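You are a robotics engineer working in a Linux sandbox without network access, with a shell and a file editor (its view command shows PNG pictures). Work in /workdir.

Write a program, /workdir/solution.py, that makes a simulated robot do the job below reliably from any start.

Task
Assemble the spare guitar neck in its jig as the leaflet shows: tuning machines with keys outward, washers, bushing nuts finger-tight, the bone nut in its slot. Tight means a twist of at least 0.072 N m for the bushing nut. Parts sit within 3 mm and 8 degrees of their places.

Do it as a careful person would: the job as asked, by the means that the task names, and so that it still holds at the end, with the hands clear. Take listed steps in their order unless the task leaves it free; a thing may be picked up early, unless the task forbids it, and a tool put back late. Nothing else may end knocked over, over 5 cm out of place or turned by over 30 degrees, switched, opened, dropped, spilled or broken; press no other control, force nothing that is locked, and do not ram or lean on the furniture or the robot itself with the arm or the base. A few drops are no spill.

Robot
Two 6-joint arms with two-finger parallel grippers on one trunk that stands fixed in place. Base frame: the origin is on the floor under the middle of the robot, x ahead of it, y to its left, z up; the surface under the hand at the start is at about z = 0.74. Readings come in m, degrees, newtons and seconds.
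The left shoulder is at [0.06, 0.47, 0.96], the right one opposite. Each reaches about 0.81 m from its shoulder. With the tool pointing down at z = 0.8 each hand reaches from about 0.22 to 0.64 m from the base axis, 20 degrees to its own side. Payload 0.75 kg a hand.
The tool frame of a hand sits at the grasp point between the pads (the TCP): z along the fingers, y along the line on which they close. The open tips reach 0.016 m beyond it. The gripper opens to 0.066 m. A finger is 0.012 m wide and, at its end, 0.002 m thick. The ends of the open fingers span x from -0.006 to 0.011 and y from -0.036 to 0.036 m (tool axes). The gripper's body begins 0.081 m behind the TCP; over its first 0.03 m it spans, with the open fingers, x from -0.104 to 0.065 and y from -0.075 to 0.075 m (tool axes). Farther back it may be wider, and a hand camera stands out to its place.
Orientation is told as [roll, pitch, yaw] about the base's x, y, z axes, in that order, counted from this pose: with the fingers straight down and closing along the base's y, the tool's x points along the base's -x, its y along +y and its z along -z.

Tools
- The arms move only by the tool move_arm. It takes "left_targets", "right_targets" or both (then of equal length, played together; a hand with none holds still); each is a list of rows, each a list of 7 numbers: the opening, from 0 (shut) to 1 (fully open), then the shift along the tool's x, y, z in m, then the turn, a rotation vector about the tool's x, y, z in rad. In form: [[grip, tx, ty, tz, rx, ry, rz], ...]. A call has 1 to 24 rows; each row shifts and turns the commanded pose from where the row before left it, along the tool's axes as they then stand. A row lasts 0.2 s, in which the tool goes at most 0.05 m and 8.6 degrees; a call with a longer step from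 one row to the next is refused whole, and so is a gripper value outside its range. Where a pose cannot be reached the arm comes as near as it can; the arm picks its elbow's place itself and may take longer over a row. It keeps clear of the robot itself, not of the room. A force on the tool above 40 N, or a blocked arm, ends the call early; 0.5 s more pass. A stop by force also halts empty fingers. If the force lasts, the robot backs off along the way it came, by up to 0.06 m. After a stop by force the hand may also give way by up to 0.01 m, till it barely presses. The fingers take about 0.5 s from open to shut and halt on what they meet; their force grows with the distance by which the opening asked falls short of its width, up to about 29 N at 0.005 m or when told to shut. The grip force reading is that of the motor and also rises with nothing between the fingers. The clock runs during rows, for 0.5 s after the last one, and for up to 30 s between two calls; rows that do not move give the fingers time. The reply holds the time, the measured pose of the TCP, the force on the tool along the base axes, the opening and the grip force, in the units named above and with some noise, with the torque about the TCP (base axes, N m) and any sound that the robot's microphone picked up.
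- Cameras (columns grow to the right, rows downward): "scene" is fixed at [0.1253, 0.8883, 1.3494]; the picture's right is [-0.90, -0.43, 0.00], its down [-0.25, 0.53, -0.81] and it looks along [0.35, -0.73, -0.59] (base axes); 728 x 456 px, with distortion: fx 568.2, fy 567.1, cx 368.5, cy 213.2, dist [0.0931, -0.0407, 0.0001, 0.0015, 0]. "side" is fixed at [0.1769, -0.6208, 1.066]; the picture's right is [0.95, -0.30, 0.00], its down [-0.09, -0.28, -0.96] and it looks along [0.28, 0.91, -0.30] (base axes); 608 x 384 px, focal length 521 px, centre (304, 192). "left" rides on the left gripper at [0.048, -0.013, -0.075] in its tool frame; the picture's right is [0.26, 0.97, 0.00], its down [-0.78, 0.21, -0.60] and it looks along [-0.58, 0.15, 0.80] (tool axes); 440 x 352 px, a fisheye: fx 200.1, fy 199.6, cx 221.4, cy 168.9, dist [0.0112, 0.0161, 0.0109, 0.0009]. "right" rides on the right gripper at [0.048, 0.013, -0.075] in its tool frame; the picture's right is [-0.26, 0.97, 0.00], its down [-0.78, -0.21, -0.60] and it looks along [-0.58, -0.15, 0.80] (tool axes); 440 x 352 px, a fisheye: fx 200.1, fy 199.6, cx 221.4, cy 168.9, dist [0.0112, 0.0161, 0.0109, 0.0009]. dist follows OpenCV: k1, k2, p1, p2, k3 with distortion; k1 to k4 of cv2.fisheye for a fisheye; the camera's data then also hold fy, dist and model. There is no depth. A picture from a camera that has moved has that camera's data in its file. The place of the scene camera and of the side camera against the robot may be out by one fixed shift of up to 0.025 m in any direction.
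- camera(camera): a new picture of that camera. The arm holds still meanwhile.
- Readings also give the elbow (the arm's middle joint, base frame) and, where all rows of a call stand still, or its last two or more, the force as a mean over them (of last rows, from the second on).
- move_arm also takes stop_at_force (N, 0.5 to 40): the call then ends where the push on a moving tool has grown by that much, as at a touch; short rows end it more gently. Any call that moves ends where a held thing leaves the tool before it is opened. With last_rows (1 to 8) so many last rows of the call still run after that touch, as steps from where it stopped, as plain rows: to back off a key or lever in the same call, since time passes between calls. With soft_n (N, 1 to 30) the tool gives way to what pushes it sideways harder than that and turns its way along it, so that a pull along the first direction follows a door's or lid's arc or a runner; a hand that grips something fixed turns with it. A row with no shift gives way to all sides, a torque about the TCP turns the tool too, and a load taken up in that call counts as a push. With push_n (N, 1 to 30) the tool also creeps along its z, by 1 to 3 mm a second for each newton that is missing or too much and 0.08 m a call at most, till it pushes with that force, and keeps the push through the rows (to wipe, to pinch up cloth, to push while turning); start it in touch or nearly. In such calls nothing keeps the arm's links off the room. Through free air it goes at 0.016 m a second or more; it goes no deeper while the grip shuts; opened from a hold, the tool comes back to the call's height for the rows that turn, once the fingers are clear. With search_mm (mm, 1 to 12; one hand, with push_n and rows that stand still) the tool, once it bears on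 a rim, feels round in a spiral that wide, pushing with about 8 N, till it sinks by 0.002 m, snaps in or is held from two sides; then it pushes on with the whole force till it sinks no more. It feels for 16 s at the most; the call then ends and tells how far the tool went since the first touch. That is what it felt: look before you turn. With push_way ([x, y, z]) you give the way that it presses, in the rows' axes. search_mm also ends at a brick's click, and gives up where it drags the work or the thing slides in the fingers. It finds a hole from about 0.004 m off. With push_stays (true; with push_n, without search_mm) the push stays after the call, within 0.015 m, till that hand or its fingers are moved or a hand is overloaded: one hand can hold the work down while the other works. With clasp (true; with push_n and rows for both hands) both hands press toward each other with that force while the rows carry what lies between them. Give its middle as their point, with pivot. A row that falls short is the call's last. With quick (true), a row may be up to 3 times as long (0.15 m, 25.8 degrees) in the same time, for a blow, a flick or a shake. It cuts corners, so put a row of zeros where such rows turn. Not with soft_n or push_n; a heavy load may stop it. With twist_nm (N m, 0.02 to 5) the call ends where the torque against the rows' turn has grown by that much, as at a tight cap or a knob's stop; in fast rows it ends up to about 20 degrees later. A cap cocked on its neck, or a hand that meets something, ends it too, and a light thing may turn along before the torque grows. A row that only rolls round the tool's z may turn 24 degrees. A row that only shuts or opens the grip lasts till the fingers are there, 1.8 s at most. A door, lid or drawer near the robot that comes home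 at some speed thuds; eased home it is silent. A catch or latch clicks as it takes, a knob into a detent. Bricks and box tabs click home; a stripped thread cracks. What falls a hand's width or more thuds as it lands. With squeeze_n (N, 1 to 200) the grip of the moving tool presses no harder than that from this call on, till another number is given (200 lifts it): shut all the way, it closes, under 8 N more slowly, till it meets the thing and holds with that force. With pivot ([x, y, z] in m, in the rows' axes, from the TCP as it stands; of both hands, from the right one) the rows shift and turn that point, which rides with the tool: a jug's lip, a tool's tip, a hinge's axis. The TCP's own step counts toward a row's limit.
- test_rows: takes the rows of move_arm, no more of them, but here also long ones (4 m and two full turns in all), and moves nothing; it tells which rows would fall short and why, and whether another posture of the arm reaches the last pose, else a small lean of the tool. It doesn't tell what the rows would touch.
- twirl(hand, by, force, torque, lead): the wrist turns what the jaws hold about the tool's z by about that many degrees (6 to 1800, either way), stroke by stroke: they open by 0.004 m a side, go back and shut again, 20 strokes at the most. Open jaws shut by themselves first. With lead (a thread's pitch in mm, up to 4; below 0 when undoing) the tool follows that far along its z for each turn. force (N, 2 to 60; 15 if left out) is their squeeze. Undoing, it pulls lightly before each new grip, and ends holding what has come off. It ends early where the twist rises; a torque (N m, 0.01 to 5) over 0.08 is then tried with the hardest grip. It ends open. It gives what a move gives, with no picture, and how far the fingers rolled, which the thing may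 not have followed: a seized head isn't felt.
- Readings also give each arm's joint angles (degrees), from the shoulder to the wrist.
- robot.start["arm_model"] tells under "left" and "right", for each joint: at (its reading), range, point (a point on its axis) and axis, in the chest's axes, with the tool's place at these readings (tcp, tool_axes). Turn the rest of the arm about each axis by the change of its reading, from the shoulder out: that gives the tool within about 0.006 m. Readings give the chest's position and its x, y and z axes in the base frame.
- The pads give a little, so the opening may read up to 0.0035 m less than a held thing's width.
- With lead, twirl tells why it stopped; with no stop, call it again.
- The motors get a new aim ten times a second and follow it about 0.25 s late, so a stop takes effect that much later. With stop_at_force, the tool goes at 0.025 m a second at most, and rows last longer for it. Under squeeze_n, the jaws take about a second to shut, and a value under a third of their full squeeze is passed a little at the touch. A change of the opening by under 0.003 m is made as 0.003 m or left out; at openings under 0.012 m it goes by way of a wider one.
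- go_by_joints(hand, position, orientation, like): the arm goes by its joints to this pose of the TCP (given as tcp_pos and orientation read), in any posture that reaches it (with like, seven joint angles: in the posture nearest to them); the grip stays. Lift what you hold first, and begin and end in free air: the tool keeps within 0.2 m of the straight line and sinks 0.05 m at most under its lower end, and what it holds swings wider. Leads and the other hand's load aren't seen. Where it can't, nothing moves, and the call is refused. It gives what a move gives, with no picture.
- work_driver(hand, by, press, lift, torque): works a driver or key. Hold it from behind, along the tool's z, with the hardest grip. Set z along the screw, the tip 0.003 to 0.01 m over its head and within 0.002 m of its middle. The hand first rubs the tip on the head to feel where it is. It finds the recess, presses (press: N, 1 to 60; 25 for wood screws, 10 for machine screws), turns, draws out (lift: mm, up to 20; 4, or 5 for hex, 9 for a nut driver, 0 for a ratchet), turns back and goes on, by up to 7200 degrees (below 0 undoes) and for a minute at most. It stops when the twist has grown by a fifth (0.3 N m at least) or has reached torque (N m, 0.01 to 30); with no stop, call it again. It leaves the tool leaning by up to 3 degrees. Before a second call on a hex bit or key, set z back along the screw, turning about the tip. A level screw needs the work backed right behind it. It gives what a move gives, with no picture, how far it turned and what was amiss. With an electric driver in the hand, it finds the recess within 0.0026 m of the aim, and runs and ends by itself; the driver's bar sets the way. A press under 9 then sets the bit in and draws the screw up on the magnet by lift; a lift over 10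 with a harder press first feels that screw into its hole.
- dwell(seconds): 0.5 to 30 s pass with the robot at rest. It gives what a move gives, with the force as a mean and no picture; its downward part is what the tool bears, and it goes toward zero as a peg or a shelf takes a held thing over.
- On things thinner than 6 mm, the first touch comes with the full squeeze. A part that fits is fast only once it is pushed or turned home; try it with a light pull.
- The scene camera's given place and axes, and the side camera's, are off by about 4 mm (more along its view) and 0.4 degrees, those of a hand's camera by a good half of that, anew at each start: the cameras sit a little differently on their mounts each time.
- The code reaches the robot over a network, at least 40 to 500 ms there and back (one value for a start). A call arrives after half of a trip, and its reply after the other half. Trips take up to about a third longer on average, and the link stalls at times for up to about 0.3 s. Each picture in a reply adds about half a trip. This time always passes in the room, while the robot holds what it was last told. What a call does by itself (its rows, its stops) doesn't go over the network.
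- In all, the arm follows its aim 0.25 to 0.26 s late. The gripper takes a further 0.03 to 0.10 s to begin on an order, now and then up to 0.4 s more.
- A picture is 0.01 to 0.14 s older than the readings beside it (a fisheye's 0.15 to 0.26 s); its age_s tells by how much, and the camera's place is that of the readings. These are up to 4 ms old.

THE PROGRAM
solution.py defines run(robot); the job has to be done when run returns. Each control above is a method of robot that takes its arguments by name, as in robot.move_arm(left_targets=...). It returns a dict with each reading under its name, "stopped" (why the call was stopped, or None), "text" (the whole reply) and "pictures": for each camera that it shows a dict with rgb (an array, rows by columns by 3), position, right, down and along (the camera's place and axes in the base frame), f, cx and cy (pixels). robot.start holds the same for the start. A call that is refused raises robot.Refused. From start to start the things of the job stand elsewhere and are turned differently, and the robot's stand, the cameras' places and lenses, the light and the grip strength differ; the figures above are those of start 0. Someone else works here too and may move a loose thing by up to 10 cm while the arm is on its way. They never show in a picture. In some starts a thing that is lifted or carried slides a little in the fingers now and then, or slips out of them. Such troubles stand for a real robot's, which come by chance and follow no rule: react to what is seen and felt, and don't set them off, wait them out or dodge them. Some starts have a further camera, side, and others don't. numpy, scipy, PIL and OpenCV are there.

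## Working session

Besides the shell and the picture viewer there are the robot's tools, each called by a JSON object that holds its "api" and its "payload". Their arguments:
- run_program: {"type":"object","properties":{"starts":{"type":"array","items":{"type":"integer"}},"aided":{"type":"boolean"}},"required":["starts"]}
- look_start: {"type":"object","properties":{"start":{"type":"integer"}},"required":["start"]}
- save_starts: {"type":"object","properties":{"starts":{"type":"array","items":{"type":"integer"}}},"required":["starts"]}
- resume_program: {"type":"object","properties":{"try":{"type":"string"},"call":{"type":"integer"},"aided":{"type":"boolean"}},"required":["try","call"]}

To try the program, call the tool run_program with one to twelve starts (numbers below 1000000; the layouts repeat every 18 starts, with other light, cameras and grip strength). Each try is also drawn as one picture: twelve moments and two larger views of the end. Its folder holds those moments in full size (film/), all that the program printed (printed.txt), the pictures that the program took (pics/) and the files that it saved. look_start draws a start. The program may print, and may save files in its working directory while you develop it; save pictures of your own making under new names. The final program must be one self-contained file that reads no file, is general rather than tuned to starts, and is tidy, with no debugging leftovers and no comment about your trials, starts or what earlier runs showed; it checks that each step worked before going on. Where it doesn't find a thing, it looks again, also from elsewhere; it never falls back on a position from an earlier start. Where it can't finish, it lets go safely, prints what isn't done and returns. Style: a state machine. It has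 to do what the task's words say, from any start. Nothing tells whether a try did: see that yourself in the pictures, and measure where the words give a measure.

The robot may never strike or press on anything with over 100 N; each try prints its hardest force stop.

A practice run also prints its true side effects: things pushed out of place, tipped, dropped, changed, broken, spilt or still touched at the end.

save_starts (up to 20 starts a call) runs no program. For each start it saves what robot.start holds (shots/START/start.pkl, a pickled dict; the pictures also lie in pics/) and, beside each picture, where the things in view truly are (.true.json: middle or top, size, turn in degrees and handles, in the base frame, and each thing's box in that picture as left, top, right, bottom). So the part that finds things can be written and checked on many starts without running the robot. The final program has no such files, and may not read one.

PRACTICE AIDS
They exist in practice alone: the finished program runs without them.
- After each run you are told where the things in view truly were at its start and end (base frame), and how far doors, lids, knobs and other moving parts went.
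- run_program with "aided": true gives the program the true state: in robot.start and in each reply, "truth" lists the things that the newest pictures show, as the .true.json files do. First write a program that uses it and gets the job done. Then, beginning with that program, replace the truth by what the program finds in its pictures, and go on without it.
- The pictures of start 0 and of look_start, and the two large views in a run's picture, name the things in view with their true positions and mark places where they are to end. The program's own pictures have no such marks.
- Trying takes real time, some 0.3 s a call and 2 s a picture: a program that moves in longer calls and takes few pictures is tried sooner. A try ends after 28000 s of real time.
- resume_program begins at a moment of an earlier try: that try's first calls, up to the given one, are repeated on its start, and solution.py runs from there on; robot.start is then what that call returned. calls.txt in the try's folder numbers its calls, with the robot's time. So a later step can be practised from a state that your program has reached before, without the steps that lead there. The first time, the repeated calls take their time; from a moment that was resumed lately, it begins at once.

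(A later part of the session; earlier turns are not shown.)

```bash
cd /workdir && cat src/e_parts.py src/f_shop.py
```

```text
# ---------------------------------------------------------------- the small parts and how they are seen

class Outline:
    """Edges by which a bright metal part is recognised; either side of an edge may be the darker one."""

    def __init__(self, *solids):
        self.solids = solids
        self.points, self.ways, self.radii, self.weights = np.zeros((0, 3)), np.zeros((0, 3)), np.zeros(0), np.zeros(0)

    def _add(self, points, ways, radius, weight):
        self.points, self.ways = np.r_[self.points, points], np.r_[self.ways, ways / norm(ways)[:, None]]
        self.radii, self.weights = np.r_[self.radii, [radius] * len(ways)], np.r_[self.weights, [weight] * len(ways)]
        return self

    def rim(self, corners, height, weight=1.0, each=1):
        """A level polygon, with so many points on each side."""
        corners = np.c_[corners, np.full(len(corners), height)]
        sides = np.repeat(np.roll(corners, -1, 0) - corners, each, 0)
        shares = np.tile((np.arange(each) + 1) / (each + 1), len(corners))[:, None]
        return self._add(np.repeat(corners, each, 0) + shares * sides, sides, 0.0, weight)

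    def rod(self, start, end, radius, weight=1.0, count=6):
        points, ways = np.linspace(start, end, count), np.tile(np.subtract(end, start), (count, 1))
        return self._add(points, ways, radius, weight)._add(points, ways, -radius, weight)

    def seen_from(self, eye):
        """Points, directions and weights of the edges that show to an eye, given in the part's own frame."""
        sideways = np.cross(self.ways, eye - self.points)
        points = self.points + self.radii[:, None] * sideways / (norm(sideways)[:, None] + 1e-9)
        distances, shown = norm(points - eye), np.ones(len(points), bool)
        for solid in self.solids:
            near, _, far, _ = solid.crossing(eye, (points - eye) / distances[:, None])
            shown &= np.minimum(far, distances) - near < 0.8
        return points[shown], self.ways[shown], self.weights[shown]


def edge_evidence(picture, outline, poses):
    """For some poses near the first: the sum of the picture's edges along the outline, the weight seen and that due."""
    points, ways, weights = outline.seen_from(carry(inverse(poses[0]), picture.eye))
    pixels = picture.project(carry(poses[0], points))
    along = picture.project(carry(poses[0], points + 0.1 * ways)) - pixels
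    along, shown, sums = along / (norm(along)[:, None] + 1e-9), picture.shows(pixels), np.zeros(len(poses))
    if shown.any():
        cosine, sine = along[shown].T
        tensor = picture.edges(picture.project(points[shown] @ poses[:, :3, :3].transpose(0, 2, 1) + poses[:, None, :3, 3]))
        across = np.maximum((tensor * np.c_[sine * sine, -2 * sine * cosine, cosine * cosine]).sum(-1), 0)
        lengthwise = np.maximum(tensor[..., 0] + tensor[..., 2] - across, 0)
        sums = (np.log1p(np.sqrt(across) / 0.02) - np.log1p(np.sqrt(lengthwise) / 0.02)) @ weights[shown]
    return np.broadcast_arrays(sums, weights[shown].sum(), weights.sum())


def fit_outline(pictures, outline, pose, spread, axes=np.eye(4), rounds=7, count=400):
    """The pose at which the outline suits the pictures best, and how well.

    It is sought within about this spread along and about some axes, which are given in the part's frame.
    """
    random = np.random.default_rng(0)
    mean, root = np.zeros(6), np.diag(np.asarray(spread, float))
    for index in range(rounds):
        steps = mean + random.standard_normal((count * (3 if index == 0 else 1), 6)) @ root.T
        steps[0] = mean
        moves = np.tile(np.eye(4), (len(steps), 1, 1))
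        moves[:, :3, :3], moves[:, :3, 3] = Rotation.from_rotvec(steps[:, 3:], degrees=True).as_matrix(), steps[:, :3]
        poses = pose @ axes @ moves @ inverse(axes)
        sums, weights, due = np.sum([edge_evidence(picture, outline, poses) for picture in pictures], 0)
        scores = sums / np.maximum(weights, 0.6 * due / len(pictures))
        order = np.argsort(0.01 * ((steps / (np.asarray(spread) + 1e-3)) ** 2).sum(1) - scores)
        elite = steps[order[:12]]
        mean = elite[0] if index < 2 else elite.mean(0)
        root = np.linalg.cholesky(np.cov(elite.T) + 0.12 * root @ root.T + 1e-12 * np.eye(6))
    return poses[order[0]], float(scores[order[0]])


def stadium(half_width, half_length, count=7):
    """Corners of a rectangle whose ends along y are rounded off."""
    angles = np.linspace(0, np.pi, count)
    cap = np.c_[half_width * np.cos(angles), half_length - half_width + half_width * np.sin(angles)]
    return np.r_[cap, -cap]


def grip_at(point, yaw, lean):
    """The tool with the middle of its fingertips at a point."""
    return shift(*point) @ pointing(yaw, lean) @ shift(*-TIP)


def tip_rise(lean):
    """How far the middle of a leaning fingertip lies above its lower corner."""
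    return (TIP_X[1] - TIP_X[0]) / 2 * abs(np.sin(np.radians(lean)))


def corner_grip(height, rise, lean):
    """The tool with its fingertips' lower corner at a height, and their edge at most rise higher on the part's axis."""
    half, angle = (TIP_X[1] - TIP_X[0]) / 2, np.radians(lean)
    ahead = max(half * np.cos(angle) - rise / max(abs(np.tan(angle)), 1e-6), 0.0)
    return grip_at((np.sign(lean) * ahead, 0, height + tip_rise(lean)), 0, lean)


class Part(Body):
    """A loose part. Its origin lies in the middle of its underside; TURNS about z leave it as it was.

    The fingers come down at OPENING, within AIM of their place and PRESS beyond it, and read GRIP once they hold it.
    """

    TURNS, AIM, PRESS = (0,), 0.8, 0.0

    def __init__(self, pose):
        super().__init__([], self.SOLIDS)
        self.pose, self.fitted = pose, False

    def doubt(self):
        """Spread of a lying part's pose, in mm and degrees along and about its own axes."""
        return np.array([0.8, 0.8, 0.3, 0, 0, 1.0])


class Machine(Part):
    """A tuning machine; its key points along x."""

    NAME, GRIP, OPENING, AIM = 'tuning machine', (16.5, 21.0), 30.0, 1.2
    SOLIDS = [Prism(rectangle(-10, 10, -10, 10), 0, 11), Prism(circle(4, 8), 11, 41.5),
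              Prism(rectangle(10, 24, -2.5, 2.5), 4, 10), Prism(stadium(7.8, 11.3, 4) + (31, 0), 4, 10)]
    HOUSING, KEY = rectangle(-9.25, 9.25, -9.25, 9.25), stadium(7.2, 11, 9) + (31.1, 0)
    OUTLINE = (Outline(Prism(HOUSING, 0, 10.8), Prism(KEY, 5, 9.1), Prism(circle(2.4), 10.8, 41.5))
               .rim(HOUSING, 10.8, each=6).rim(KEY, 9.1).rim(KEY, 5)
               .rod((12, 0, 7.4), (21, 0, 7.4), 1.85, 0.6, 4).rod((0, 0, 19), (0, 0, 37), 2.5, 0.6))

    def grasps(self, pose):
        return [grip_at((0, 0, 5.4 + tip_rise(lean)), yaw, lean) for yaw in (0, 180) for lean in range(-32, 33, 4)]


class Washer(Part):
    NAME, GRIP, OPENING, PRESS = 'washer', (12.5, 16.5), 21.0, 2.0
    THICKNESS, TURNS = 1.8, range(0, 360, 24)
    SOLIDS = [Prism(circle(8.2), 0, THICKNESS)]
    OUTLINE = Outline().rim(circle(7.9, 24), THICKNESS).rim(circle(4.6, 16), THICKNESS)

    def doubt(self):
        leaning = 3.0 * (tilt_of(self.pose) > 10)
        return np.array([0.8, 0.8, 0.2 * leaning, leaning, leaning, 0])

    def grasps(self, pose):
        """Only upright fingers, set down on the surface, catch the rim of a washer that lies flat."""
        lies_flat = pose[2, 3] < BOARD_TOP + 1.5
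        return [corner_grip(0.0, 0.6, lean) for lean in range(0, 1 if lies_flat else 29, 4)]


class Nut(Part):
    """A bushing nut, standing on its stem; two flats of its head face along y."""

    NAME, GRIP, OPENING = 'bushing nut', (9.0, 11.6), 18.0
    WIDTH, HEIGHT, STEM, TURNS = 10.4, 12.0, 7.0, range(0, 360, 60)
    SOLIDS = [Prism(circle(6.5, 6), 0, HEIGHT)]
    OUTLINE = (Outline(Prism(circle(5.95, 6), 7.5, HEIGHT), Prism(circle(3.85, 14), 0, 7.5))
               .rim(circle(5.95, 6), HEIGHT, each=4).rim(circle(3.05, 14), HEIGHT, 2).rim(circle(6.2, 6), 7.5, 0.3, each=4)
               .rim(circle(3.9, 14), 0, 0.7).rim(circle(3.05, 14), 0).rod((0, 0, 1), (0, 0, 6), 3.9, 0.5, 4))
    ON_POST = Outline(Prism(circle(2.5), 0, 22)).rim(circle(5.95, 6), HEIGHT, each=4).rim(circle(3.05, 14), HEIGHT)

    def doubt(self):
        return np.array([0.8, 0.8, 0, 0, 0, 5.0])

    def grasps(self, pose):
        return [corner_grip(self.STEM + 0.6, 1.0, lean) for lean in range(0, 33, 4)]


class Bone(Part):
    """The bone nut; it is longest along x."""

    NAME, GRIP, OPENING, HEIGHT = 'bone nut', (38.0, 44.0), 52.0, 9.3
    SOLIDS = [Prism(rectangle(-21, 21, -2.5, 2.5), 0, HEIGHT)]
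    OUTLINE = Outline(*SOLIDS).rim(SOLIDS[0].outline, HEIGHT, each=8).rim(SOLIDS[0].outline, 0, 0.5, each=8)

    def grasps(self, pose):
        """By its ends, above what goes into the slot."""
        return [turn(Z, yaw) @ corner_grip(5.0, 0.8, lean) for yaw in (90, -90) for lean in range(0, 41, 4)]


# ---------------------------------------------------------------- the bench: what stands where, and what can be done

class Bench:
    """Both arms and everything on the table."""

    def __init__(self, robot):
        self.jig, self.board, self.neck, self.rest = self.bodies = [make_jig(), make_board(), make_neck(), make_rest()]
        self.calibration = Calibration(robot.start, self.bodies)
        self.arms = [Arm(robot, side, self.calibration) for side in SIDES]
        self.left, self.right = self.arms
        self.parts = []

    def look(self, arm, strain=1.0):
        """A picture from an arm's camera, which also tells where that arm truly is."""
        picture = arm.picture()
        picture.fits = self.calibration.absorb_edges(arm.side, arm.joints, picture, self.bodies, strain)
        return picture

    def take(self, arm):
        """Send the other arm out of this one's way."""
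        for other in self.arms:
            home = self.calibration.base @ shift(300, -380 * SIDES[other.side], 930) @ pointing(20 * SIDES[other.side], 0)
            if other is not arm and norm(other.pose[:3, 3] - home[:3, 3]) > 40:
                other.travel(home)
        return arm

    def loose(self, kind):
        return [part for part in self.parts if isinstance(part, kind) and not part.fitted]

    def on_headstock(self, post, height=0.0, yaw=0.0):
        return upright(*carry(self.neck.pose, (*post, HEAD_THICKNESS + height)), yaw)

    def room(self, arm, pose, opening, spared, heights=(3, 12, 30)):
        """Clearance of a hand that comes down to a pose, from everything but the spared things."""
        points, needed = hand_points(arm.side, opening)
        points = np.concatenate([carry(pose, points) + height * Z for height in heights])
        needed, low = np.tile(needed, len(heights)), points[:, 2] < 75
        if not low.any():
            return 10.0
        obstacles = [thing for thing in self.bodies + self.parts if thing not in spared]
        return min(clearance(points[low], needed[low], obstacles), (points[:, 2] - needed).min())

    def merit(self, arm, part, grasp, poses):
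        """How well an arm can hold a part by a grasp in all these poses; below zero where it can't."""
        if not all(arm.reaches(pose @ grasp) for pose in poses):
            return -10.0
        room = min(self.room(arm, pose @ grasp, part.OPENING, [part]) for pose in poses)
        slack = LONGEST_REACH - max(arm.stretch(pose @ grasp) for pose in poses)
        roll = abs(self.calibration.joints(arm.side, poses[0] @ grasp, exact=False)[5])
        ease = min(slack, 10) / 10 + 1.5 * abs((poses[0] @ grasp)[2, 2]) ** 4 - 0.1 * roll
        return room if room < 0 else min(room, 3.0) + ease

    def best_turn(self, arm, part, grasp, pose):
        """Of the poses that are alike for a part, the best for a grasp, with its merit."""
        poses = [pose @ turn(Z, angle) for angle in part.TURNS]
        return max(((self.merit(arm, part, grasp, [pose]), pose) for pose in poses), key=lambda entry: entry[0])

    def ways(self, part, rate, pose=None):
        """Arms and grasps for a part in a pose, the best first, each with the merit that rate gives it."""
        ways = [(rate(arm, grasp), arm, grasp)
                for arm in self.arms for grasp in part.grasps(part.pose if pose is None else pose)]
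        return sorted((way for way in ways if way[0] > 0), key=lambda way: -way[0])

    def best_way(self, part, ways, pose):
        """Of these ways, the best that also works where the part has this pose."""
        best = (0.0, None, None)
        for merit, arm, grasp in ways:
            if merit > best[0]:
                best = max(best, (min(merit, self.best_turn(arm, part, grasp, pose)[0]), arm, grasp), key=lambda way: way[0])
        return best

    def stopover(self, part, rate):
        """How to take a part and where to put it down, so that it can be taken on well: merit, arm, grasp, pose."""
        first_ways = self.ways(part, lambda arm, grasp: self.best_turn(arm, part, grasp, part.pose)[0])
        last_ways = self.ways(part, rate, np.eye(4))
        corners = np.concatenate([np.r_[prism.lower, prism.upper] for prism in part.solids])
        others = [thing for thing in self.bodies + self.parts if thing is not part]
        best = (0.0, None, None, None)
        for x, y in [(-68, y) for y in (50, 25, 75, 0, 100, -25, 125, 150)] + [part.pose[:2, 3]]:
            for yaw in range(0, 360 // len(part.TURNS), 15):
                pose = upright(x, y, 0, yaw)
                room = clearance(carry(pose, corners), 2.0, others)
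                if room > best[0]:
                    onward = self.best_way(part, last_ways, pose)[0]
                    if onward > best[0]:
                        merit, arm, grasp = self.best_way(part, first_ways, pose)
                        best = max(best, (min(merit, onward, room), arm, grasp, pose), key=lambda way: way[0])
            if best[0] > 3:
                break
        return best

    def choose(self, kind, posts, rate):
        """The next move for parts of a kind: part, post, arm, grasp and, if it has to go in two stages, a stopover.

        The parts are shared out among the posts so that as many as possible go straight there.
        """
        parts = self.loose(kind)
        if not parts:
            raise Trouble(f'no loose {kind.NAME} is in sight')
        rates = [remembered(functools.partial(rate, post)) for post in posts]
        plans = []
        for part in parts:
            taking = remembered(lambda arm, grasp: self.best_turn(arm, part, grasp, part.pose)[0])
            plans.append([(self.ways(part, lambda arm, grasp: giving(arm, grasp) > 0 and min(
                giving(arm, grasp), taking(arm, grasp))) + [(0.0, None, None)])[0] for giving in rates])
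        merits = np.array([[plan[0] for plan in row] for row in plans])
        pairs = sorted(zip(*linear_sum_assignment(-np.sqrt(merits))), key=lambda pair: pair[1])
        for row, column in pairs:
            if merits[row, column] > 1.5:
                return parts[row], posts[column], *plans[row][column][1:], None
        for row, column in sorted(pairs, key=lambda pair: parts[pair[0]].pose[1, 3]):
            merit, arm, grasp, pose = self.stopover(parts[row], rates[column])
            if merit > max(merits[row, column], 0.0):
                return parts[row], posts[column], arm, grasp, pose
            if merits[row, column] > 0:
                return parts[row], posts[column], *plans[row][column][1:], None
        raise Trouble(f'no {kind.NAME} can be reached')


def remembered(rate):
    """The same rating of an arm and a grasp, worked out only once for each."""
    known = {}

    def recall(arm, grasp):
        key = arm.side, grasp.tobytes()
        if key not in known:
            known[key] = rate(arm, grasp)
        return known[key]

    return recall
```

```bash
cd /workdir && cat src/g_skills.py src/h_neck.py src/i_fasten.py src/j_bone.py
```

```text
# ---------------------------------------------------------------- handling parts

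def sight(pictures, part, spread):
    """Correct a part's pose from pictures of it; returns how well it fits them."""
    pose, score = fit_outline(pictures, part.OUTLINE, part.pose, spread)
    debug('sight', part.NAME, (step_between(np.eye(4), inverse(part.pose) @ pose) * [1, 1, 1, 57, 57, 57]).round(1), round(score, 2))
    if score < 0.3:
        raise Trouble(f'a {part.NAME} is not where it was')
    part.pose = pose
    return score


def centred(held):
    """A part's pose in the hand once the pads have drawn it to their middle and squared its faces along y."""
    return nudge(held, np.r_[0, -held[1, 3], 0, np.cross(held[:3, 1] * np.rint(held[1, 1]), Y)])


def in_hand(bench, arm, part, held):
    """Look how a part lies in the hand, where it may have slid or swivelled between the pads.

    One picture can't tell a slide along the line of sight, so none is sought.
    """
    picture = bench.look(arm)
    if not part.GRIP[0] < arm.opening < part.GRIP[1]:
        raise Trouble(f'the fingers have lost a {part.NAME}')
    pinch = carry(held, carry(inverse(held), TIP - 2 * Z) * Z)
    ray = pinch - bench.calibration.mount(arm.side)[:3, 3]
    axes = inverse(held) @ shift(*pinch) @ turn(Y, np.degrees(np.arctan2(ray[0], ray[2])))
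    part.pose, score = fit_outline([picture], part.OUTLINE, arm.pose @ held, (1, 0.15, 0, 0, 0, 0), axes)
    swivelled, its_score = fit_outline([picture], part.OUTLINE, arm.pose @ held, (1.5, 0.15, 0, 0, 18, 0), axes, count=800)
    if its_score > score + 0.12 and norm(step_between(part.pose, swivelled)[3:]) > np.radians(4):
        part.pose, score = swivelled, its_score
    debug('in hand', (step_between(np.eye(4), inverse(arm.pose @ held) @ part.pose) * [1, 1, 1, 57, 57, 57]).round(1), round(score * 100), round(its_score * 100))
    if score < 0.3:
        raise Trouble(f'a {part.NAME} does not lie well in the hand')
    return inverse(arm.pose) @ part.pose


def pick(bench, arm, part, grasp):
    """Take a part and lift it; returns its pose in the hand."""
    part.pose = bench.best_turn(arm, part, grasp, part.pose)[1]
    bench.take(arm).travel(shift(z=40) @ part.pose @ grasp, part.OPENING)
    sight([bench.look(arm)], part, 2 * part.doubt())
    arm.slide(arm.standoff(part.pose @ grasp))
    sight([bench.look(arm)], part, part.doubt())
    miss = arm.land(part.pose @ grasp, part.AIM, press=part.PRESS)
    debug('landed', miss)
    if norm(miss[:2]) > 3 or miss[2] > 2.5:
        raise Trouble(f'the fingers do not get down round a {part.NAME}')
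    if part.PRESS:
        arm.stay()
    arm.set_opening(0)
    held = centred(inverse(arm.pose) @ part.pose)
    debug('picked', (inverse(arm.pose) @ part.pose)[:3, 3] - inverse(grasp)[:3, 3], arm.opening)
    arm.load_depth = 10.0
    arm.slide(shift(z=15) @ arm.pose)
    return in_hand(bench, arm, part, held)


def release(arm, part):
    """Let go without a jerk and draw the hand up."""
    arm.set_opening(part.OPENING)
    arm.load_depth = 0.0
    arm.slide(shift(z=30) @ arm.pose)


def put_down(bench, arm, part, grasp, held, pose):
    pose = bench.best_turn(arm, part, grasp, pose)[1]
    arm.travel(arm.standoff(pose @ inverse(held)))
    held = in_hand(bench, arm, part, held)
    arm.land(pose @ inverse(held), 2.0, press=2.0)
    part.pose = arm.pose @ held
    part.pose = upright(*part.pose[:2, 3], pose[2, 3], heading(part.pose))
    release(arm, part)


def fetch(bench, kind, posts, rate):
    """Get a part of this kind into a hand that can take it to one of the posts: part, post, arm and pose in the hand."""
    for _ in range(4):
        part, post, arm, grasp, stopover = bench.choose(kind, posts, rate)
        debug('fetch', kind.NAME, part.pose[:3, 3], post, arm.side, round(180 - tilt_of(grasp)), None if stopover is None else stopover[:2, 3])
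        held = pick(bench, arm, part, grasp)
        if stopover is None:
            return part, post, arm, held
        put_down(bench, arm, part, grasp, held, stopover)
    raise Trouble(f'no {kind.NAME} can be brought to its place')


# ---------------------------------------------------------------- tuning machines

def pocket_pose(post):
    return upright(*post, POCKET_FLOOR, 0 if post[0] > 0 else 180)


def cornered(arm, seat, tilt, inset, height):
    """A machine tipped onto the corner away from its key and toward the arm, so far in from the pocket's corner."""
    side = np.sign((arm.calibration.shoulder(arm.side) - seat[:3, 3]) @ seat[:3, 1])
    corner = np.array([-9.6, 9.6 * side, 0])
    return (seat @ shift(*corner) @ shift(inset, -side * inset, height) @ turn(Y, -tilt) @ turn(X, -side * tilt)
            @ shift(*-corner))


def seat_machine(bench, arm, machine, held, seat):
    """Dip one corner into the pocket, slide it against both walls and stand the machine up there."""
    arm.travel(shift(z=16) @ seat @ inverse(held))
    for _ in range(5):
        held = in_hand(bench, arm, machine, held)

        def tool(*stage):
            return cornered(arm, seat, *stage) @ inverse(held)

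        arm.approach(tool(7, 2.5, 0))
        arm.glide(tool(7, 2.5, 0), free=False)
        arm.work([tool(7, -3.5, -1), tool(4, -3.5, -2), tool(0, -3.5, -5), tool(0, 0, -6)], pace=3)
        off = inverse(seat) @ arm.pose @ held
        debug('seat', off[:3, 3], round(tilt_of(off), 1), round(heading(off), 1))
        if norm(off[:2, 3]) < 1.6 and off[2, 3] < 1.5:
            arm.work([tool(0, 0, -1.5)])
            machine.pose, machine.fitted = seat, True
            return release(arm, machine)
        arm.work([shift(z=8) @ arm.pose])
        arm.slide(shift(z=16) @ seat @ inverse(held))
    raise Trouble('a tuning machine does not go into its pocket')


def fit_machine(bench, post):
    seat, model = pocket_pose(post), Machine(np.eye(4))

    def rate(_, arm, grasp):
        return bench.merit(arm, model, grasp, [seat, cornered(arm, seat, 7, 2.5, 2)])

    machine, _, arm, held = fetch(bench, Machine, [post], rate)
    seat_machine(bench, arm, machine, held, seat)


# ---------------------------------------------------------------- the neck

NECK_MASS, NECK_BALANCE, HEEL = 0.45, 262.0, np.array([0.0, 535.0, 0.0])
COLLAR_HEIGHT = 4.2


def sight_neck(bench, arms, spread):
    """Correct the neck's pose from these arms' pictures."""
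    neck, expected = bench.neck, bench.neck.pose
    for widening in (1, 3):
        neck.pose = expected
        bench.calibration.loosen(neck, widening * np.array(spread))
        fits = [bench.look(arm).fits.get(neck, (0, 1)) for arm in arms]
        debug('neck', step_between(NECK_SEATED, neck.pose)[:3], np.degrees(step_between(NECK_SEATED, neck.pose)[3:]), np.ravel(fits))
        if all(fitting > max(20, 0.4 * due) for fitting, due in fits):
            return
    raise Trouble('the neck is not where it was')


def neck_in_hand(bench, held, arms, spread):
    bench.neck.pose = bench.left.pose @ held
    sight_neck(bench, arms, spread)
    return inverse(bench.left.pose) @ bench.neck.pose


def neck_heights(neck):
    """How far the last pair of holes and the heel lie above their places."""
    return carry(neck.pose, [(0, 40, 0), HEEL])[:, 2] - NECK_SEATED[2, 3]


def grasp_neck(bench):
    """Take the neck where it balances, with the right hand's camera over the pockets; returns its pose in the hand."""
    arm, neck = bench.left, bench.neck
    for lean in range(12, 46, 2):
        grasp = grip_at((0, NECK_BALANCE, 1 + tip_rise(lean)), -90, lean)
        if all(arm.reaches(shift(6, -6) @ pose @ grasp) for pose in (neck.pose, NECK_SEATED)):
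            break
    else:
        raise Trouble('the neck is out of reach')
    arm.travel(shift(z=45) @ neck.pose @ grasp, FULL_OPENING)
    bench.right.overlook(0, -10, 225, 45, 5)
    sight_neck(bench, bench.arms, (3, 3, 1, 0.3, 0.3, 0.5))
    arm.land(neck.pose @ grasp, 1.5)
    arm.set_opening(0)
    if not 38 < arm.opening < 50:
        raise Trouble('the fingers have missed the neck')
    arm.bear(NECK_MASS)
    return inverse(arm.pose) @ neck.pose


def neck_aim(height, pitch):
    return shift(z=height) @ NECK_SEATED @ turn(X, pitch)


def carry_neck(bench, held):
    """Bring the neck over the jig and lower it, headstock first, till the posts stand through their holes."""
    arm, start = bench.left, bench.neck.pose
    for pose in (shift(z=12) @ start, shift(z=72 - start[2, 3]) @ start, neck_aim(44, 1.5)):
        arm.slide(pose @ inverse(held), pace=12)
        held = neck_in_hand(bench, held, bench.arms, (2, 2, 2, 1.5, 1.5, 0.5))
    for _ in range(6):
        arm.slide(neck_aim(36, 1.5) @ inverse(held), pace=4)
        held = neck_in_hand(bench, held, [bench.right], (1, 1, 1, 0.3, 0.3, 0.3))
        if norm(bench.neck.pose[:2, 3]) < 1.6:
            break
        arm.slide(neck_aim(44, 1.5) @ inverse(held), pace=8)
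    for height in (20, 9):
        arm.slide(neck_aim(height, 1.5) @ inverse(held), pace=4)
        held = neck_in_hand(bench, held, [bench.right], (1, 1, 3, 0.6, 0.3, 0.3))
        if neck_heights(bench.neck)[0] > height + 8:
            raise Trouble('the headstock lies on top of a post')
    return held


def jiggle(arm, goal, beat):
    """Go to a pose while the first and the last joint, which leave the height alone, sweep the headstock about."""
    first, last = arm.aimed, arm.calibration.joints(arm.side, goal)
    steps = np.arange(1, 24)
    path = first + (last - first) * np.minimum(steps / 12, 1)[:, None]
    path[:-1, 0] += np.radians(0.16) * np.sin(2 * np.pi * (steps[:-1] + beat) / 17)
    path[:-1, 5] += np.radians(0.46) * np.sin(2 * np.pi * (steps[:-1] + beat) / 6)
    arm.follow(list(path), free=False)


def seat_neck(bench, held):
    """With the heel in the air and the headstock resting lightly, work the holes over the machines' collars."""
    arm, neck = bench.left, bench.neck
    for attempt in range(10):
        nose = neck.pose[2, 3] - NECK_SEATED[2, 3] - 6
        jiggle(arm, neck_aim(nose, np.degrees((7 - nose) / NECK_BALANCE)) @ inverse(held), 23 * attempt)
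        held = neck_in_hand(bench, held, [bench.right], (1, 1, 3, 1, 0.3, 0.3))
        if neck_heights(neck)[0] < COLLAR_HEIGHT - 1.5:
            break
    arm.work([neck_aim(-2, 0.7) @ inverse(held), neck_aim(-3, 0.2) @ inverse(held)], pace=2)
    neck.pose = arm.pose @ held
    arm.bear(0.0)
    arm.work([arm.pose])
    arm.set_opening(FULL_OPENING)
    arm.slide(shift(z=45) @ arm.pose)
    sight_neck(bench, bench.arms, (1, 1, 3, 0.6, 0.5, 0.3))


# ---------------------------------------------------------------- washers and bushing nuts

POST_HEIGHT = 17.5
THREAD_START, NUT_HOME = -0.8, Washer.THICKNESS - Nut.STEM
FIRST_RESISTANCE = 0.09
AIMS = [(-0.6, 0), (-0.6, 0), (-1.4, 0), (-0.6, 1), (-0.6, -1), (0.3, 0), (-1.8, 1), (-1.8, -1), (0.6, 1.2), (0.6, -1.2),
        (-2.8, 0), (1.6, 0), (-0.6, 2), (-0.6, -2)]
STROKE = np.linspace(30, -30, 9)


def lean_at_post(bench, arm, post):
    """How far a tool has to lean to put something on a post."""
    yaw = arm.bearing(post)
    return arm.least_lean(lambda lean: [bench.on_headstock(post, height, yaw) @ shift(6) @ corner_grip(0, 1, lean)
                                        for height in (0, POST_HEIGHT + 18)])


def lean_of(grasp):
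    return np.degrees(np.arctan2(grasp[0, 2], -grasp[2, 2]))


def over_post(bench, arm, part, held, post, attitude):
    """Bring a held ring down till a post's top stands in it, aiming round about if it lands on that top.

    The tool has the attitude that suits the ring's pose in the hand. Returns that pose.
    """
    top = bench.on_headstock(post, POST_HEIGHT, arm.bearing(post))

    def tool(x, y, z):
        return top @ shift(x, y, z) @ attitude(held) @ shift(*-held[:3, 3])

    arm.travel(arm.standoff(tool(0, 0, -6), point=held[:3, 3]))
    for x, y in AIMS:
        held = in_hand(bench, arm, part, held)
        entered = tool(x, y, -6)
        if not arm.reaches(entered):
            break
        arm.approach(entered, held[:3, 3])
        hover = inverse(top) @ arm.pose @ held
        arm.glide(entered, free=False)
        debug('over', (x, y), hover[:3, 3], (inverse(top) @ arm.pose @ held)[:3, 3])
        if (inverse(top) @ arm.pose @ held)[2, 3] < -3.5:
            return held
        arm.glide(arm.standoff(entered, point=held[:3, 3]))
    raise Trouble(f'a {part.NAME} does not go over its post')


def fit_washer(bench, posts):
    """Put a washer on one of the posts; returns that post."""
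    leans = {(arm, post): lean_at_post(bench, arm, post) for arm in bench.arms for post in posts}
    washer, post, arm, held = fetch(bench, Washer, posts,
                                    lambda post, arm, grasp: 6 - (max(leans[arm, post] - lean_of(grasp), 0) / 12) ** 2)
    held = over_post(bench, arm, washer, held, post, lambda held: pointing(0, max(leans[arm, post], lean_of(inverse(held)))))
    lowest = carry(arm.pose, np.r_[carry(held, washer.solids[0].lower), [(x, 0, TIP_Z) for x in TIP_X]])[:, 2].min()
    arm.sink(shift(*bench.on_headstock(post)[:3, 3] - [*(arm.pose @ held)[:2, 3], lowest]) @ arm.pose)
    release(arm, washer)
    picture = bench.look(arm)
    washer.pose = bench.on_headstock(post)
    sight([picture], washer, (1, 1, 0, 0, 0, 0))
    if norm((washer.pose - bench.on_headstock(post))[:3, 3]) > 2.5:
        raise Trouble('a washer has missed its post')
    washer.fitted = True
    return post


def start_nut(bench, posts):
    """Set a nut on one of the posts and start its thread; returns the nut and the post."""
    leans = {(arm, post): lean_at_post(bench, arm, post) for arm in bench.arms for post in posts}
    nut, post, arm, held = fetch(bench, Nut, posts,
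                                 lambda post, arm, grasp: (lean_of(grasp) > leans[arm, post] - 1) * (6 - lean_of(grasp) / 12))
    held = over_post(bench, arm, nut, held, post, lambda held: pointing(0, lean_of(inverse(held))))
    foot = upright(*(arm.pose @ held)[:2, 3], bench.on_headstock(post)[2, 3], heading(arm.pose @ held))

    def tool(height, yaw=0.0):
        return foot @ upright(0, 0, height, yaw) @ inverse(held)

    def depth():
        return (inverse(foot) @ arm.pose @ held)[2, 3]

    arm.sink(tool(-3))
    debug('sunk', (inverse(foot) @ arm.pose @ held)[:3, 3])
    swing = [yaw for yaw in STROKE if arm.reaches(shift(z=3) @ tool(0, yaw))]
    for attempt in range(4):
        arm.work([tool(-5 - 2 * attempt, yaw) for yaw in [yaw for yaw in swing[::-1] if yaw > 0 or attempt] + swing[1:]], pace=40)
        debug('swing', len(swing), round(depth(), 1))
        if depth() < THREAD_START + 1.2:
            break
    arm.stay()
    nut.pose, nut.fitted = bench.on_headstock(post, THREAD_START, heading(arm.pose @ held)), True
    release(arm, nut)
    return nut, post


def nut_height(bench, arm, nut, post):
    """Look how far above the headstock the end of a nut's stem stands."""
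    expected = bench.on_headstock(post, (THREAD_START + NUT_HOME) / 2, heading(nut.pose))
    nut.pose, score = fit_outline([bench.look(arm)], Nut.ON_POST, expected, (0.3, 0.3, 2, 0, 0, 20))
    height = (inverse(bench.on_headstock(post)) @ nut.pose)[2, 3]
    debug('height', height, round(wrap(heading(nut.pose) - heading(arm.pose), 60)), round(100 * score))
    return height


def twist_nut(arm, poses, flats, stepwise):
    """Grip a nut and turn it along the poses, stepwise once it resists.

    Returns the poses passed and whether the nut has forced the shut fingers apart. That takes their whole strength,
    about 0.1 N m, and so tells that it is tight.
    """
    done = 0
    if stepwise:
        arm.set_opening(0)
    else:
        try:
            arm.work(poses[1:], 0, pace=40, lead=1, twist_nm=FIRST_RESISTANCE)
            return poses, False
        except Stopped:
            done = np.argmin([abs(wrap(heading(arm.pose) - heading(pose))) for pose in poses])
    while done + 1 < len(poses):
        done += 1
        arm.work([poses[done]], pace=40)
        if flats + 0.4 < arm.opening < flats + 2:
            return poses[:done + 1], True
    return poses, False


def tighten_nut(bench, nut, post):
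    """Run a nut down by sixths of a turn, with the leaning hand swinging about its axis, till it is tight."""
    def stroke(arm, lean):
        return [bench.on_headstock(post, Washer.THICKNESS + 1.2, arm.bearing(post) + yaw) @ corner_grip(0, 1.2, lean)
                for yaw in STROKE]

    leans = {arm: arm.least_lean(lambda lean: [shift(z=14) @ pose for pose in stroke(arm, lean)]) for arm in bench.arms}
    arm = min(bench.arms, key=leans.get)
    poses = stroke(arm, leans[arm])
    bench.take(arm).travel(arm.standoff(shift(z=1.5) @ poses[0]), nut.OPENING + 4)
    heights = [nut_height(bench, arm, nut, post)]
    debug('tighten', post, arm.side, leans[arm])
    arm.land(shift(z=1.5) @ poses[0], 2.0)
    bias, widths, forced = np.zeros(3), [nut.WIDTH], 0
    for count in range(1, 73):
        passed, tight = twist_nut(arm, [shift(*-bias) @ pose for pose in poses], np.median(widths),
                                  forced or heights[-1] < NUT_HOME + 0.3 and count > 34)
        forced = forced + 1 if tight else 0
        widths.append(arm.opening)
        arm.work(passed[::-1], nut.OPENING, pace=40, lead=1)
        miss = carry(arm.pose, TIP) - carry(poses[0], TIP)
        bias = np.clip(bias + 0.4 * miss, -3, 3)
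        debug('stroke', count, widths[-1], len(passed), forced, miss)
        if count % 6 == 0 or forced == 2:
            arm.anchor(arm.command)
            heights.append(nut_height(bench, arm, nut, post))
            if forced == 2 or len(heights) > 3 and heights[-1] > max(heights[-4] - 0.7, NUT_HOME + 2):
                break
    arm.slide(shift(z=30) @ arm.pose)
    if forced < 2 or heights[-1] > NUT_HOME + 2:
        raise Trouble('a bushing nut does not run down its thread')
    nut.tight = True


# ---------------------------------------------------------------- the bone nut

def slot_pose(bench):
    return bench.neck.pose @ shift(0, np.mean(SLOT), SLOT_FLOOR)


def fit_bone(bench):
    """Set the bone nut on the slot's lip, slide it against the fretboard's end and work it down there."""
    model, lip = Bone(np.eye(4)), LIP_TOP - SLOT_FLOOR
    bone, _, arm, held = fetch(bench, Bone, [None], lambda _, arm, grasp: bench.merit(
        arm, model, grasp, [slot_pose(bench) @ shift(0, y, z) for y, z in ((-5, lip), (5, 0))]))

    def tool(y, z, yaw=0.0):
        return slot_pose(bench) @ upright(0, y, z, yaw) @ inverse(held)

    def off():
        return inverse(slot_pose(bench)) @ arm.pose @ held

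    arm.travel(arm.standoff(tool(-2, lip)))
    for attempt in range(5):
        held = in_hand(bench, arm, bone, held)
        arm.land(tool(-2, lip), 1.0, press=1.5)
        debug('bone landed', off()[:3, 3], heading(off()))
        arm.work([tool(4, lip - 2)], pace=1.5)
        debug('bone pushed', off()[:3, 3], heading(off()))
        arm.work([tool(3, -3, yaw * (1 + attempt / 2)) for yaw in (0, 1.2, -1.2, 0.8, -0.8, 0)] + [tool(0, -5)], pace=3)
        debug('bone down', off()[:3, 3], heading(off()))
        if off()[2, 3] < lip - 1.5 and abs(off()[1, 3]) < 1.5:
            break
        arm.slide(arm.standoff(tool(-2, lip)))
    else:
        raise Trouble('the bone nut does not go into its slot')
    arm.stay()
    release(arm, bone)
    bone.pose = slot_pose(bench)
    sight([bench.look(arm)], bone, (1, 0.3, 1, 3, 1, 1))
    bone.fitted = True
```

```bash
cd /workdir && cat exp/hooks.py exp/e1.py exp/common.py exp/wk.py exp/w2.py exp/w3.py exp/u7.py exp/b1.py dev/logs.py dev/mont.py dev/ed.py
```

```text
# ---- development hooks (not part of the final program)
import pickle, traceback
LOG=[]; TAG=['']
np.set_printoptions(precision=2,suppress=True,linewidth=200)
def _slim(r): return {k:v for k,v in r.items() if k not in('text','pictures','arm_model')}
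class Spy:
    def __init__(s,robot): s._r=robot; s.start=robot.start; s.Refused=robot.Refused; s.n=0; s.origin=None; s.clock=0; s.truth=robot.start.get('truth'); LOG.append(dict(kind='start',reply={k:v for k,v in robot.start.items() if k!='text'}))
    def __getattr__(s,name):
        f=getattr(s._r,name)
        def call(**kw):
            r=f(**kw); s.n+=1; s.clock=r.get('clock',s.clock); s.truth=r.get('truth') or s.truth
            e=dict(kind=name,n=s.n,args=kw,reply=_slim(r),tag=TAG[0],clock=s.clock)
            if name=='camera': e['data']=r['pictures'][kw['camera']]
            elif r.get('stopped') or set(kw)&{'push_n','search_mm','twist_nm'} or name not in('move_arm','go_by_joints') or 'sound' in r.get('text',''): e['text']=r.get('text')
            LOG.append(e); return r
        return call
_pic=Arm.picture
def _picture(self):
    p=_pic(self); LOG[-1].update(side=self.side,joints=self.joints,opening=self.opening,live=p); return p
Arm.picture=_picture
_send=Arm.send
def _send2(self,rows,**kw):
    try: _send(self,rows,**kw)
    finally: LOG[-1].update(side=self.side,command=self.command,joints=self.joints,ways=self.ways.copy(),pose=self.pose)
Arm.send=_send2
_anchor=Arm.anchor
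def _anchor2(self,c):
    _anchor(self,c); LOG[-1].update(side=self.side,command=self.command,joints=self.joints,ways=self.ways.copy(),pose=self.pose)
Arm.anchor=_anchor2
def save_log():
    for e in LOG:
        if 'live' in e:
            p=e.pop('live'); e['pose']=p.pose; e['clear']=np.packbits(p.clear)
    pickle.dump(LOG,open('log.pkl','wb'))
def note(**kw): LOG.append(dict(kind='note',tag=TAG[0],**kw))
_real_run=globals().get('run')
def run(robot):
    try: (globals().get('experiment') or _real_run)(Spy(robot))
    except BaseException as e: print('CRASH',repr(e),[(f.name,f.lineno) for f in traceback.extract_tb(e.__traceback__)])
    finally: save_log()

import sys as _sys, types as _types, io as _io
def _register():
    m=_types.ModuleType('sol'); m.__dict__.update(globals()); _sys.modules['sol']=m
    for v in list(globals().values()):
        if isinstance(v,type) and v.__module__ in(__name__,'builtins') and v.__name__ in globals() and v not in(int,float,str):
            try: v.__module__='sol'
            except TypeError: pass
def checkpoint(robot,state,name=''):
    _register()
    class P(pickle.Pickler):
        def persistent_id(s,o): return 'robot' if o is robot else None
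    with open('state_%d.pkl'%robot.n,'wb') as f: P(f).dump((state,robot.n,robot.origin))
    print('== checkpoint',name,'call',robot.n,'t=%.0f'%robot.clock)
def restore(robot,path):
    _register()
    class U(pickle.Unpickler):
        def persistent_load(s,p): return robot
    state,robot.n,robot.origin=U(open(path,'rb')).load(); return state
def true_things(robot,name):
    if robot.origin is None:
        t=[t for t in robot.start['truth'] if t['name']=='guitar neck'][0]
        robot.origin=np.round((np.array(t['centre'])*1000-[633,215,0])/50)*50+[517.1,-25.25,0]; robot.origin[2]=740
    return [dict(t,pose=upright(*(np.array(t['centre'])*1000-robot.origin),t['yaw'])) for t in robot.truth if t['name']==name]
def debug(*a):
    t=' '.join(str(np.round(x,1) if isinstance(x,(np.ndarray,float)) and a[0]!='sight' else x) for x in a)
    n=next((e['n'] for e in LOG[::-1] if 'n' in e),0)
    with open('debug.txt','a') as f: f.write('%d %s\n'%(n,t))
def boot(robot):
    jig,board,neck,rest=make_jig(),make_board(),make_neck(),make_rest(); neck.pose=shift(115.9,0,22); board.pose=shift(-134.1,35); rest.pose=shift(115.9,0,0)
    bodies=[jig,board,neck,rest]; cal=Calibration(robot.start,bodies)
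    arms={s:Arm(robot,s,cal) for s in SIDES}
    p=Picture(robot.start['pictures']['scene']); p.pose=cal.base@p.pose
    sc,T=search_body(p,jig,np.arange(-180,180,4),(100,900,-500,700)); sc,T=search_body(p,jig,heading(T)+np.arange(-3,3.1,.5),(100,900,-500,700))
    print('jig',round(sc,2),T[:2,3],heading(T)); cal.set_origin(T)
    cal.loosen(board,[3,3,.01,.01,.01,.3]); cal.loosen(neck,[3,3,.01,.01,.01,.3])
    for s,a in arms.items(): a.anchor(a.command)
    return cal,arms,bodies
def look(a,bodies,strain=1):
    p=a.picture(); before=p.pose; f=a.calibration.absorb_edges(a.side,a.joints,p,bodies,strain)
    d=step_between(before,p.pose); p.report='%s %s %s'%(d[:3],np.degrees(d[3:]),[tuple(map(int,v)) for v in f.values()]); return p
def park(a):
    a.travel(a.calibration.base@shift(300,-380*SIDES[a.side],960)@pointing(20*SIDES[a.side],0))
def first_look(a,bodies,y):
    cal=a.calibration; jig=bodies[0]
    a.travel(a.within_reach(shift(-10,y,200)@pointing(0,0)),opening=20); TAG[0]='first'
    p2=a.picture(); o2=a.opening; a.set_opening(66); p=a.picture(); a.views=[(p,a.opening),(p2,o2)]
    steep=p.rays(np.stack(np.indices(p.clear.shape)[::-1],-1))[...,2]<-.6; clear=p.clear; p.clear=clear&steep
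    sc,T=search_body(p,jig,np.arange(-10,10.1,1),(-150,150,-200,700)); p.clear=clear
    pts=np.array([[x,yy,15.] for x in(-40,40) for yy in(-60,y+150)]); cal.absorb_points(a.side,a.joints,p,pts,p.project(carry(T,pts)),4.)
    f=cal.absorb_edges(a.side,a.joints,p,bodies); print('first',a.side,round(sc,2),T[:2,3],round(heading(T),1),[tuple(map(int,v)) for v in f.values()])
def view(a,x,y,yaw,lean,h=200):
    T=pointing(yaw,lean); m=a.calibration.mount(a.side); c=(T@m)[:3,3]
    return a.within_reach(shift(*(np.array([x,y,h])-c))@T)
def survey(cal,arms,bodies,verbose=True):
    L,R=arms['left'],arms['right']; pics=[]
    park(L); first_look(R,bodies,0); TAG[0]='survey'
    for x,y,yaw,lean in [(-160,-10,0,-10),(-160,-200,25,-5),(-20,-200,30,10),(-10,-90,60,10),(-110,-60,90,0)]:
        R.travel(view(R,x,y,yaw,lean)); p=look(R,bodies); pics.append(p)
        if verbose: print('R',p.report)
    park(R); first_look(L,bodies,60); TAG[0]='survey'
    for x,y,yaw,lean in [(-150,130,-20,-5),(-160,310,0,-12),(-160,500,10,-12),(-10,480,0,0),(-10,320,-20,5),(-20,170,-35,15),(-110,190,-90,0)]:
        L.travel(view(L,x,y,yaw,lean)); p=look(L,bodies); pics.append(p)
        if verbose: print('L',p.report)
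    return pics
def true_machines(robot):
    out=[]
    for t in true_things(robot,'tuning machine'):
        T=t['pose']@turn(Z,90)@shift(-14.2,0,0); T[2,3]=t['foot_top_z'][0]*1000-740; out.append((T,t['tilt']))
    return out
def at_tip(point,orient): return shift(*point)@orient@shift(*-TIP)
def force(a): return np.array(a.reply[a.side+'_ft_force'])
def short_survey(cal,arms,bodies):
    L,R=arms['left'],arms['right']
    park(L); first_look(R,bodies,0); TAG[0]='survey'
    for x,y,yaw,lean in [(-160,-10,0,-10),(-20,-160,30,10),(-10,-90,60,10),(-110,-60,90,0)]:
        R.travel(view(R,x,y,yaw,lean)); p=look(R,bodies); R.views.append((p,R.opening))
    print('fingers',cal.absorb_fingers('right',R.views),cal.errors['right'][18:21]); del R.views
    park(R); first_look(L,bodies,40); TAG[0]='survey'
    for x,y,yaw,lean in [(-150,130,-20,-5),(-160,310,0,-12),(-10,480,0,0),(-20,170,-35,15),(-110,190,-90,0)]:
        L.travel(view(L,x,y,yaw,lean)); p=look(L,bodies); L.views.append((p,L.opening))
    print('fingers',cal.absorb_fingers('left',L.views),cal.errors['left'][18:21]); del L.views
def refresh(b):
    for old,new in zip(b.bodies,[make_jig(),make_board(),make_neck(),make_rest()]):
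        pose=old.pose; old.__dict__.update(new.__dict__); old.pose=pose
def true_washers(robot):
    out=[]
    for t in true_things(robot,'washer'):
        T=t['pose'].copy(); T[2,3]=(7.7 if T[2,3]<10 else 16 if T[2,3]<20 else T[2,3]-.9); out.append((T,t['tilt']))
    return out

def reattach(b,robot,n):
    robot.n=n; robot.origin=np.array([517.1,-25.25,740])
    for a in b.arms:
        a._note(robot.start); a.grip=min(a.opening/66,1); a.anchor(read_pose(robot.start,a.side)); a.ways[:]=0
def torque(a): return np.array(a.reply[a.side+'_wrist_torque'])
def experiment(robot):
    b=restore(robot,'/workdir/runs/023_start0/state_244.pkl'); cal=b.calibration; refresh(b)
    robot.truth=pickle.load(open('/workdir/runs/018_start0/log.pkl','rb'))[0]['reply']['truth']; b.parts+=[Washer(T) for T,_ in true_washers(robot)]
    posts=list(POSTS)
    while posts:
        TAG[0]='washer%d'%len(posts)
        try: post=fit_washer(b,posts)
        except Trouble as e:
            print('TROUBLE',e); break
        posts.remove(post)
    checkpoint(robot,b,'washers')
def bench_boot(robot):
    b=Bench(robot); cal=b.calibration; b.neck.pose=shift(115.9,0,22); b.board.pose=shift(-134.1,35); b.rest.pose=shift(115.9,0,0)
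    p=Picture(robot.start['pictures']['scene']); p.pose=cal.base@p.pose
    sc,T=search_body(p,b.jig,np.arange(-180,180,4),(100,900,-500,700)); sc,T=search_body(p,b.jig,heading(T)+np.arange(-3,3.1,.5),(100,900,-500,700))
    cal.set_origin(T); cal.loosen(b.board,[3,3,.01,.01,.01,.3]); cal.loosen(b.neck,[3,3,.01,.01,.01,.3])
    for a in b.arms: a.anchor(a.command)
    return b
def experiment(robot):
    W=[Washer(T) for T,t in true_washers(robot) if t<5 and T[2,3]<10]
    b=bench_boot(robot); cal=b.calibration; b.parts+=W
    L,R=b.arms; park(L); first_look(R,b.bodies,0)
    for x,y,yaw,lean in [(-160,-10,0,-10),(-10,-90,60,10),(-110,-60,90,0)]:
        R.travel(view(R,x,y,yaw,lean)); p=look(R,b.bodies); R.views.append((p,R.opening))
    cal.absorb_fingers('right',R.views); del R.views
    arm=R; W=[w for w in W if b.best_turn(arm,w,corner_grip(0,.6,0),w.pose)[0]>2.5]
    variants=[(l,p,o) for l in(0,6,12) for p in(2.5,9,18) for o in(200,6)]
    rnd=np.random.default_rng(int(abs(robot.start['right_tcp_pos'][0])*1e5)); rnd.shuffle(variants)
    for k,(lean,press,sq) in enumerate(variants):
        w=W[k%len(W)]; g=corner_grip(0,.6,lean); TAG[0]='t%d'%k
        try:
            m,w.pose=b.best_turn(arm,w,g,w.pose)
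            arm.travel(shift(z=22)@w.pose@g,w.OPENING); sight([b.look(arm)],w,(3,3,0,0,0,0)); sight([b.look(arm)],w,(.5,.5,0,0,0,0))
            miss=arm.land(w.pose@g,.8,press=2.5)
            if press>3: arm.sink(shift(z=-press)@w.pose@g,4)
            a=(inverse(w.pose)@arm.pose@inverse(g)); arm.set_opening(0,squeeze_n=sq); arm.set_opening(0); c=(inverse(w.pose)@arm.pose@inverse(g))[:3,3]; w1=arm.opening
            at=arm.pose; b.look(arm)
            arm.slide(shift(z=8)@arm.pose); arm.set_opening(0,squeeze_n=200); w2=arm.opening
            debug('T',lean,press,sq,'m',round(m,1),a[:3,3],'roll',round(np.degrees(a[2,1]),1),c,round(w1,1),round(w2,1))
            if w2>5: arm.glide(at)
            arm.set_opening(w.OPENING); arm.slide(shift(z=20)@arm.pose)
        except Trouble as e: debug('T',lean,press,sq,e); arm.set_opening(w.OPENING); arm.slide(shift(z=20)@arm.pose)
def experiment(robot):
    b=restore(robot,'/workdir/runs/037_start0/state_384.pkl'); cal=b.calibration
    b.parts+=[Nut(upright(-73,19,0,-3)),Nut(upright(-153.1,465,0,124+0)),Nut(upright(86.9,280,0,-33))]
    for n in b.parts[-2:]:
        arm=b.take(b.left); arm.travel(arm.within_reach(shift(*n.pose[:2,3],45)@pointing(arm.bearing(n.pose[:2,3]),10)),40); sight([b.look(arm)],n,(1,1,0,0,0,30))
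    posts=list(POSTS)
    for k in range(3):
        TAG[0]='nut%d'%k
        try:
            nut,post=start_nut(b,posts); posts.remove(post); checkpoint(robot,(b,nut,post),'started')
            tighten_nut(b,nut,post)
        except Trouble as e:
            print('TROUBLE',e); break
    checkpoint(robot,b,'nuts')
def experiment(robot):
    b=restore(robot,'/workdir/runs/042_start0/state_772.pkl'); cal=b.calibration
    b.parts+=[Bone(upright(-134.1,-78,15.3,0))]
    try: fit_bone(b)
    except Trouble as e: print('TROUBLE',e)
    robot.camera(camera='side'); print([t for t in robot.truth if t['name']=='bone nut'])
    checkpoint(robot,b,'bone')
import pickle,sys,numpy as np,cv2
sys.path.insert(0,'/workdir/dev')
from sol import *
from mont import mont
np.set_printoptions(precision=2,suppress=True,linewidth=200)
def load(run): return pickle.load(open(f'/workdir/runs/{run}/log.pkl','rb'))
def pics(log,tag=None):
    out=[]
    for e in log:
        if e['kind']=='camera' and 'pose' in e and (tag is None or e['tag'].startswith(tag)):
            p=Picture(e['data']); p.pose=e['pose']; p.clear=np.unpackbits(e['clear'])[:p.clear.size].reshape(p.clear.shape)>0
            p.e=e; p.tag=e['tag']; p.side=e['side']; out.append(p)
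    return out
def bgr(p): return np.ascontiguousarray(p.image[...,::-1].astype(np.uint8))
def crop(p,point,half=40,scale=6,marks=(),color=(0,0,255)):
    c=p.project(np.array(point,float)); M=np.array([[scale,0,scale*(half-c[0])],[0,scale,scale*(half-c[1])]])
    im=cv2.warpAffine(bgr(p),M,(int(2*half*scale),)*2,flags=cv2.INTER_CUBIC)
    for poly in marks:
        q=(p.project(np.array(poly,float))-c+half)*scale
        cv2.polylines(im,[np.rint(q*16).astype(np.int32)],False,color,1,cv2.LINE_AA,4)
    return im
def ortho(p,x0,x1,y0,y1,z,res=0.5):
    g=np.stack(np.meshgrid(np.arange(x0,x1,res),np.arange(y0,y1,res),[z],indexing='ij'),-1)[:,:,0]
    return np.clip(p.read(p.project(g))[...,::-1],0,255).astype(np.uint8).copy()
def true_world(log):
    """function that takes a truth entry to its pose in the world"""
    t=[t for t in log[0]['reply']['truth'] if t['name']=='guitar neck'][0]
    o=np.array(t['centre'])*1000-[115.9,240.25,35]; o[2]=740
    return lambda t: upright(*(np.array(t['centre'])*1000-o),t['yaw'])
def patch(p,T,x0,x1,y0,y1,z,res=0.2):
    g=np.stack(np.meshgrid(np.arange(x0,x1,res),np.arange(y0,y1,res),[z],indexing='ij'),-1)[:,:,0]
    return np.clip(p.read(p.project(carry(T,g)))[...,::-1],0,255).astype(np.uint8).copy()
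import sol as _sol
def state(path):
    class U(pickle.Unpickler):
        def persistent_load(s,p): return None
    return U(open('/workdir/runs/'+path,'rb')).load()[0]
def overlay(p,outline,pose,half=50,scale=4,centre=(0,0,0)):
    pts,ways,w=outline.seen_from(carry(inverse(pose),p.eye))
    return crop(p,carry(pose,centre),half,scale,[carry(pose,[a-.5*b,a+.5*b]) for a,b in zip(pts,ways)])
import sys,cv2,numpy as np
def mont(ims,cols,scale=2,out='/workdir/tmp/v.png',labels=None):
    ims=[cv2.imread(i) if isinstance(i,str) else i for i in ims]
    ims=[cv2.resize(i,None,fx=scale,fy=scale,interpolation=cv2.INTER_CUBIC) if scale!=1 else i.copy() for i in ims]
    ims=[cv2.cvtColor(i,cv2.COLOR_GRAY2BGR) if i.ndim==2 else i for i in ims]
    h=max(i.shape[0] for i in ims); w=max(i.shape[1] for i in ims)
    rows=(len(ims)+cols-1)//cols
    M=np.zeros((rows*h,cols*w,3),np.uint8)
    for k,i in enumerate(ims):
        if labels: cv2.putText(i,str(labels[k]),(3,14),0,0.5,(0,255,255),1)
        M[k//cols*h:k//cols*h+i.shape[0],k%cols*w:k%cols*w+i.shape[1]]=i
    cv2.imwrite(out,M)
if __name__=='__main__':
    fs=sys.argv[3:]
    mont(fs,int(sys.argv[1]),float(sys.argv[2]),labels=[f.split('/')[-1] for f in fs])
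def sub(f,a,b):
    f='/workdir/'+f; s=open(f).read(); assert s.count(a)==1,(f,a,s.count(a)); open(f,'w').write(s.replace(a,b))
def between(f,a,b,new):
    f='/workdir/'+f; s=open(f).read(); i=s.index(a); j=s.index(b,i+1) if b else len(s); open(f,'w').write(s[:i]+new+s[j:])
```

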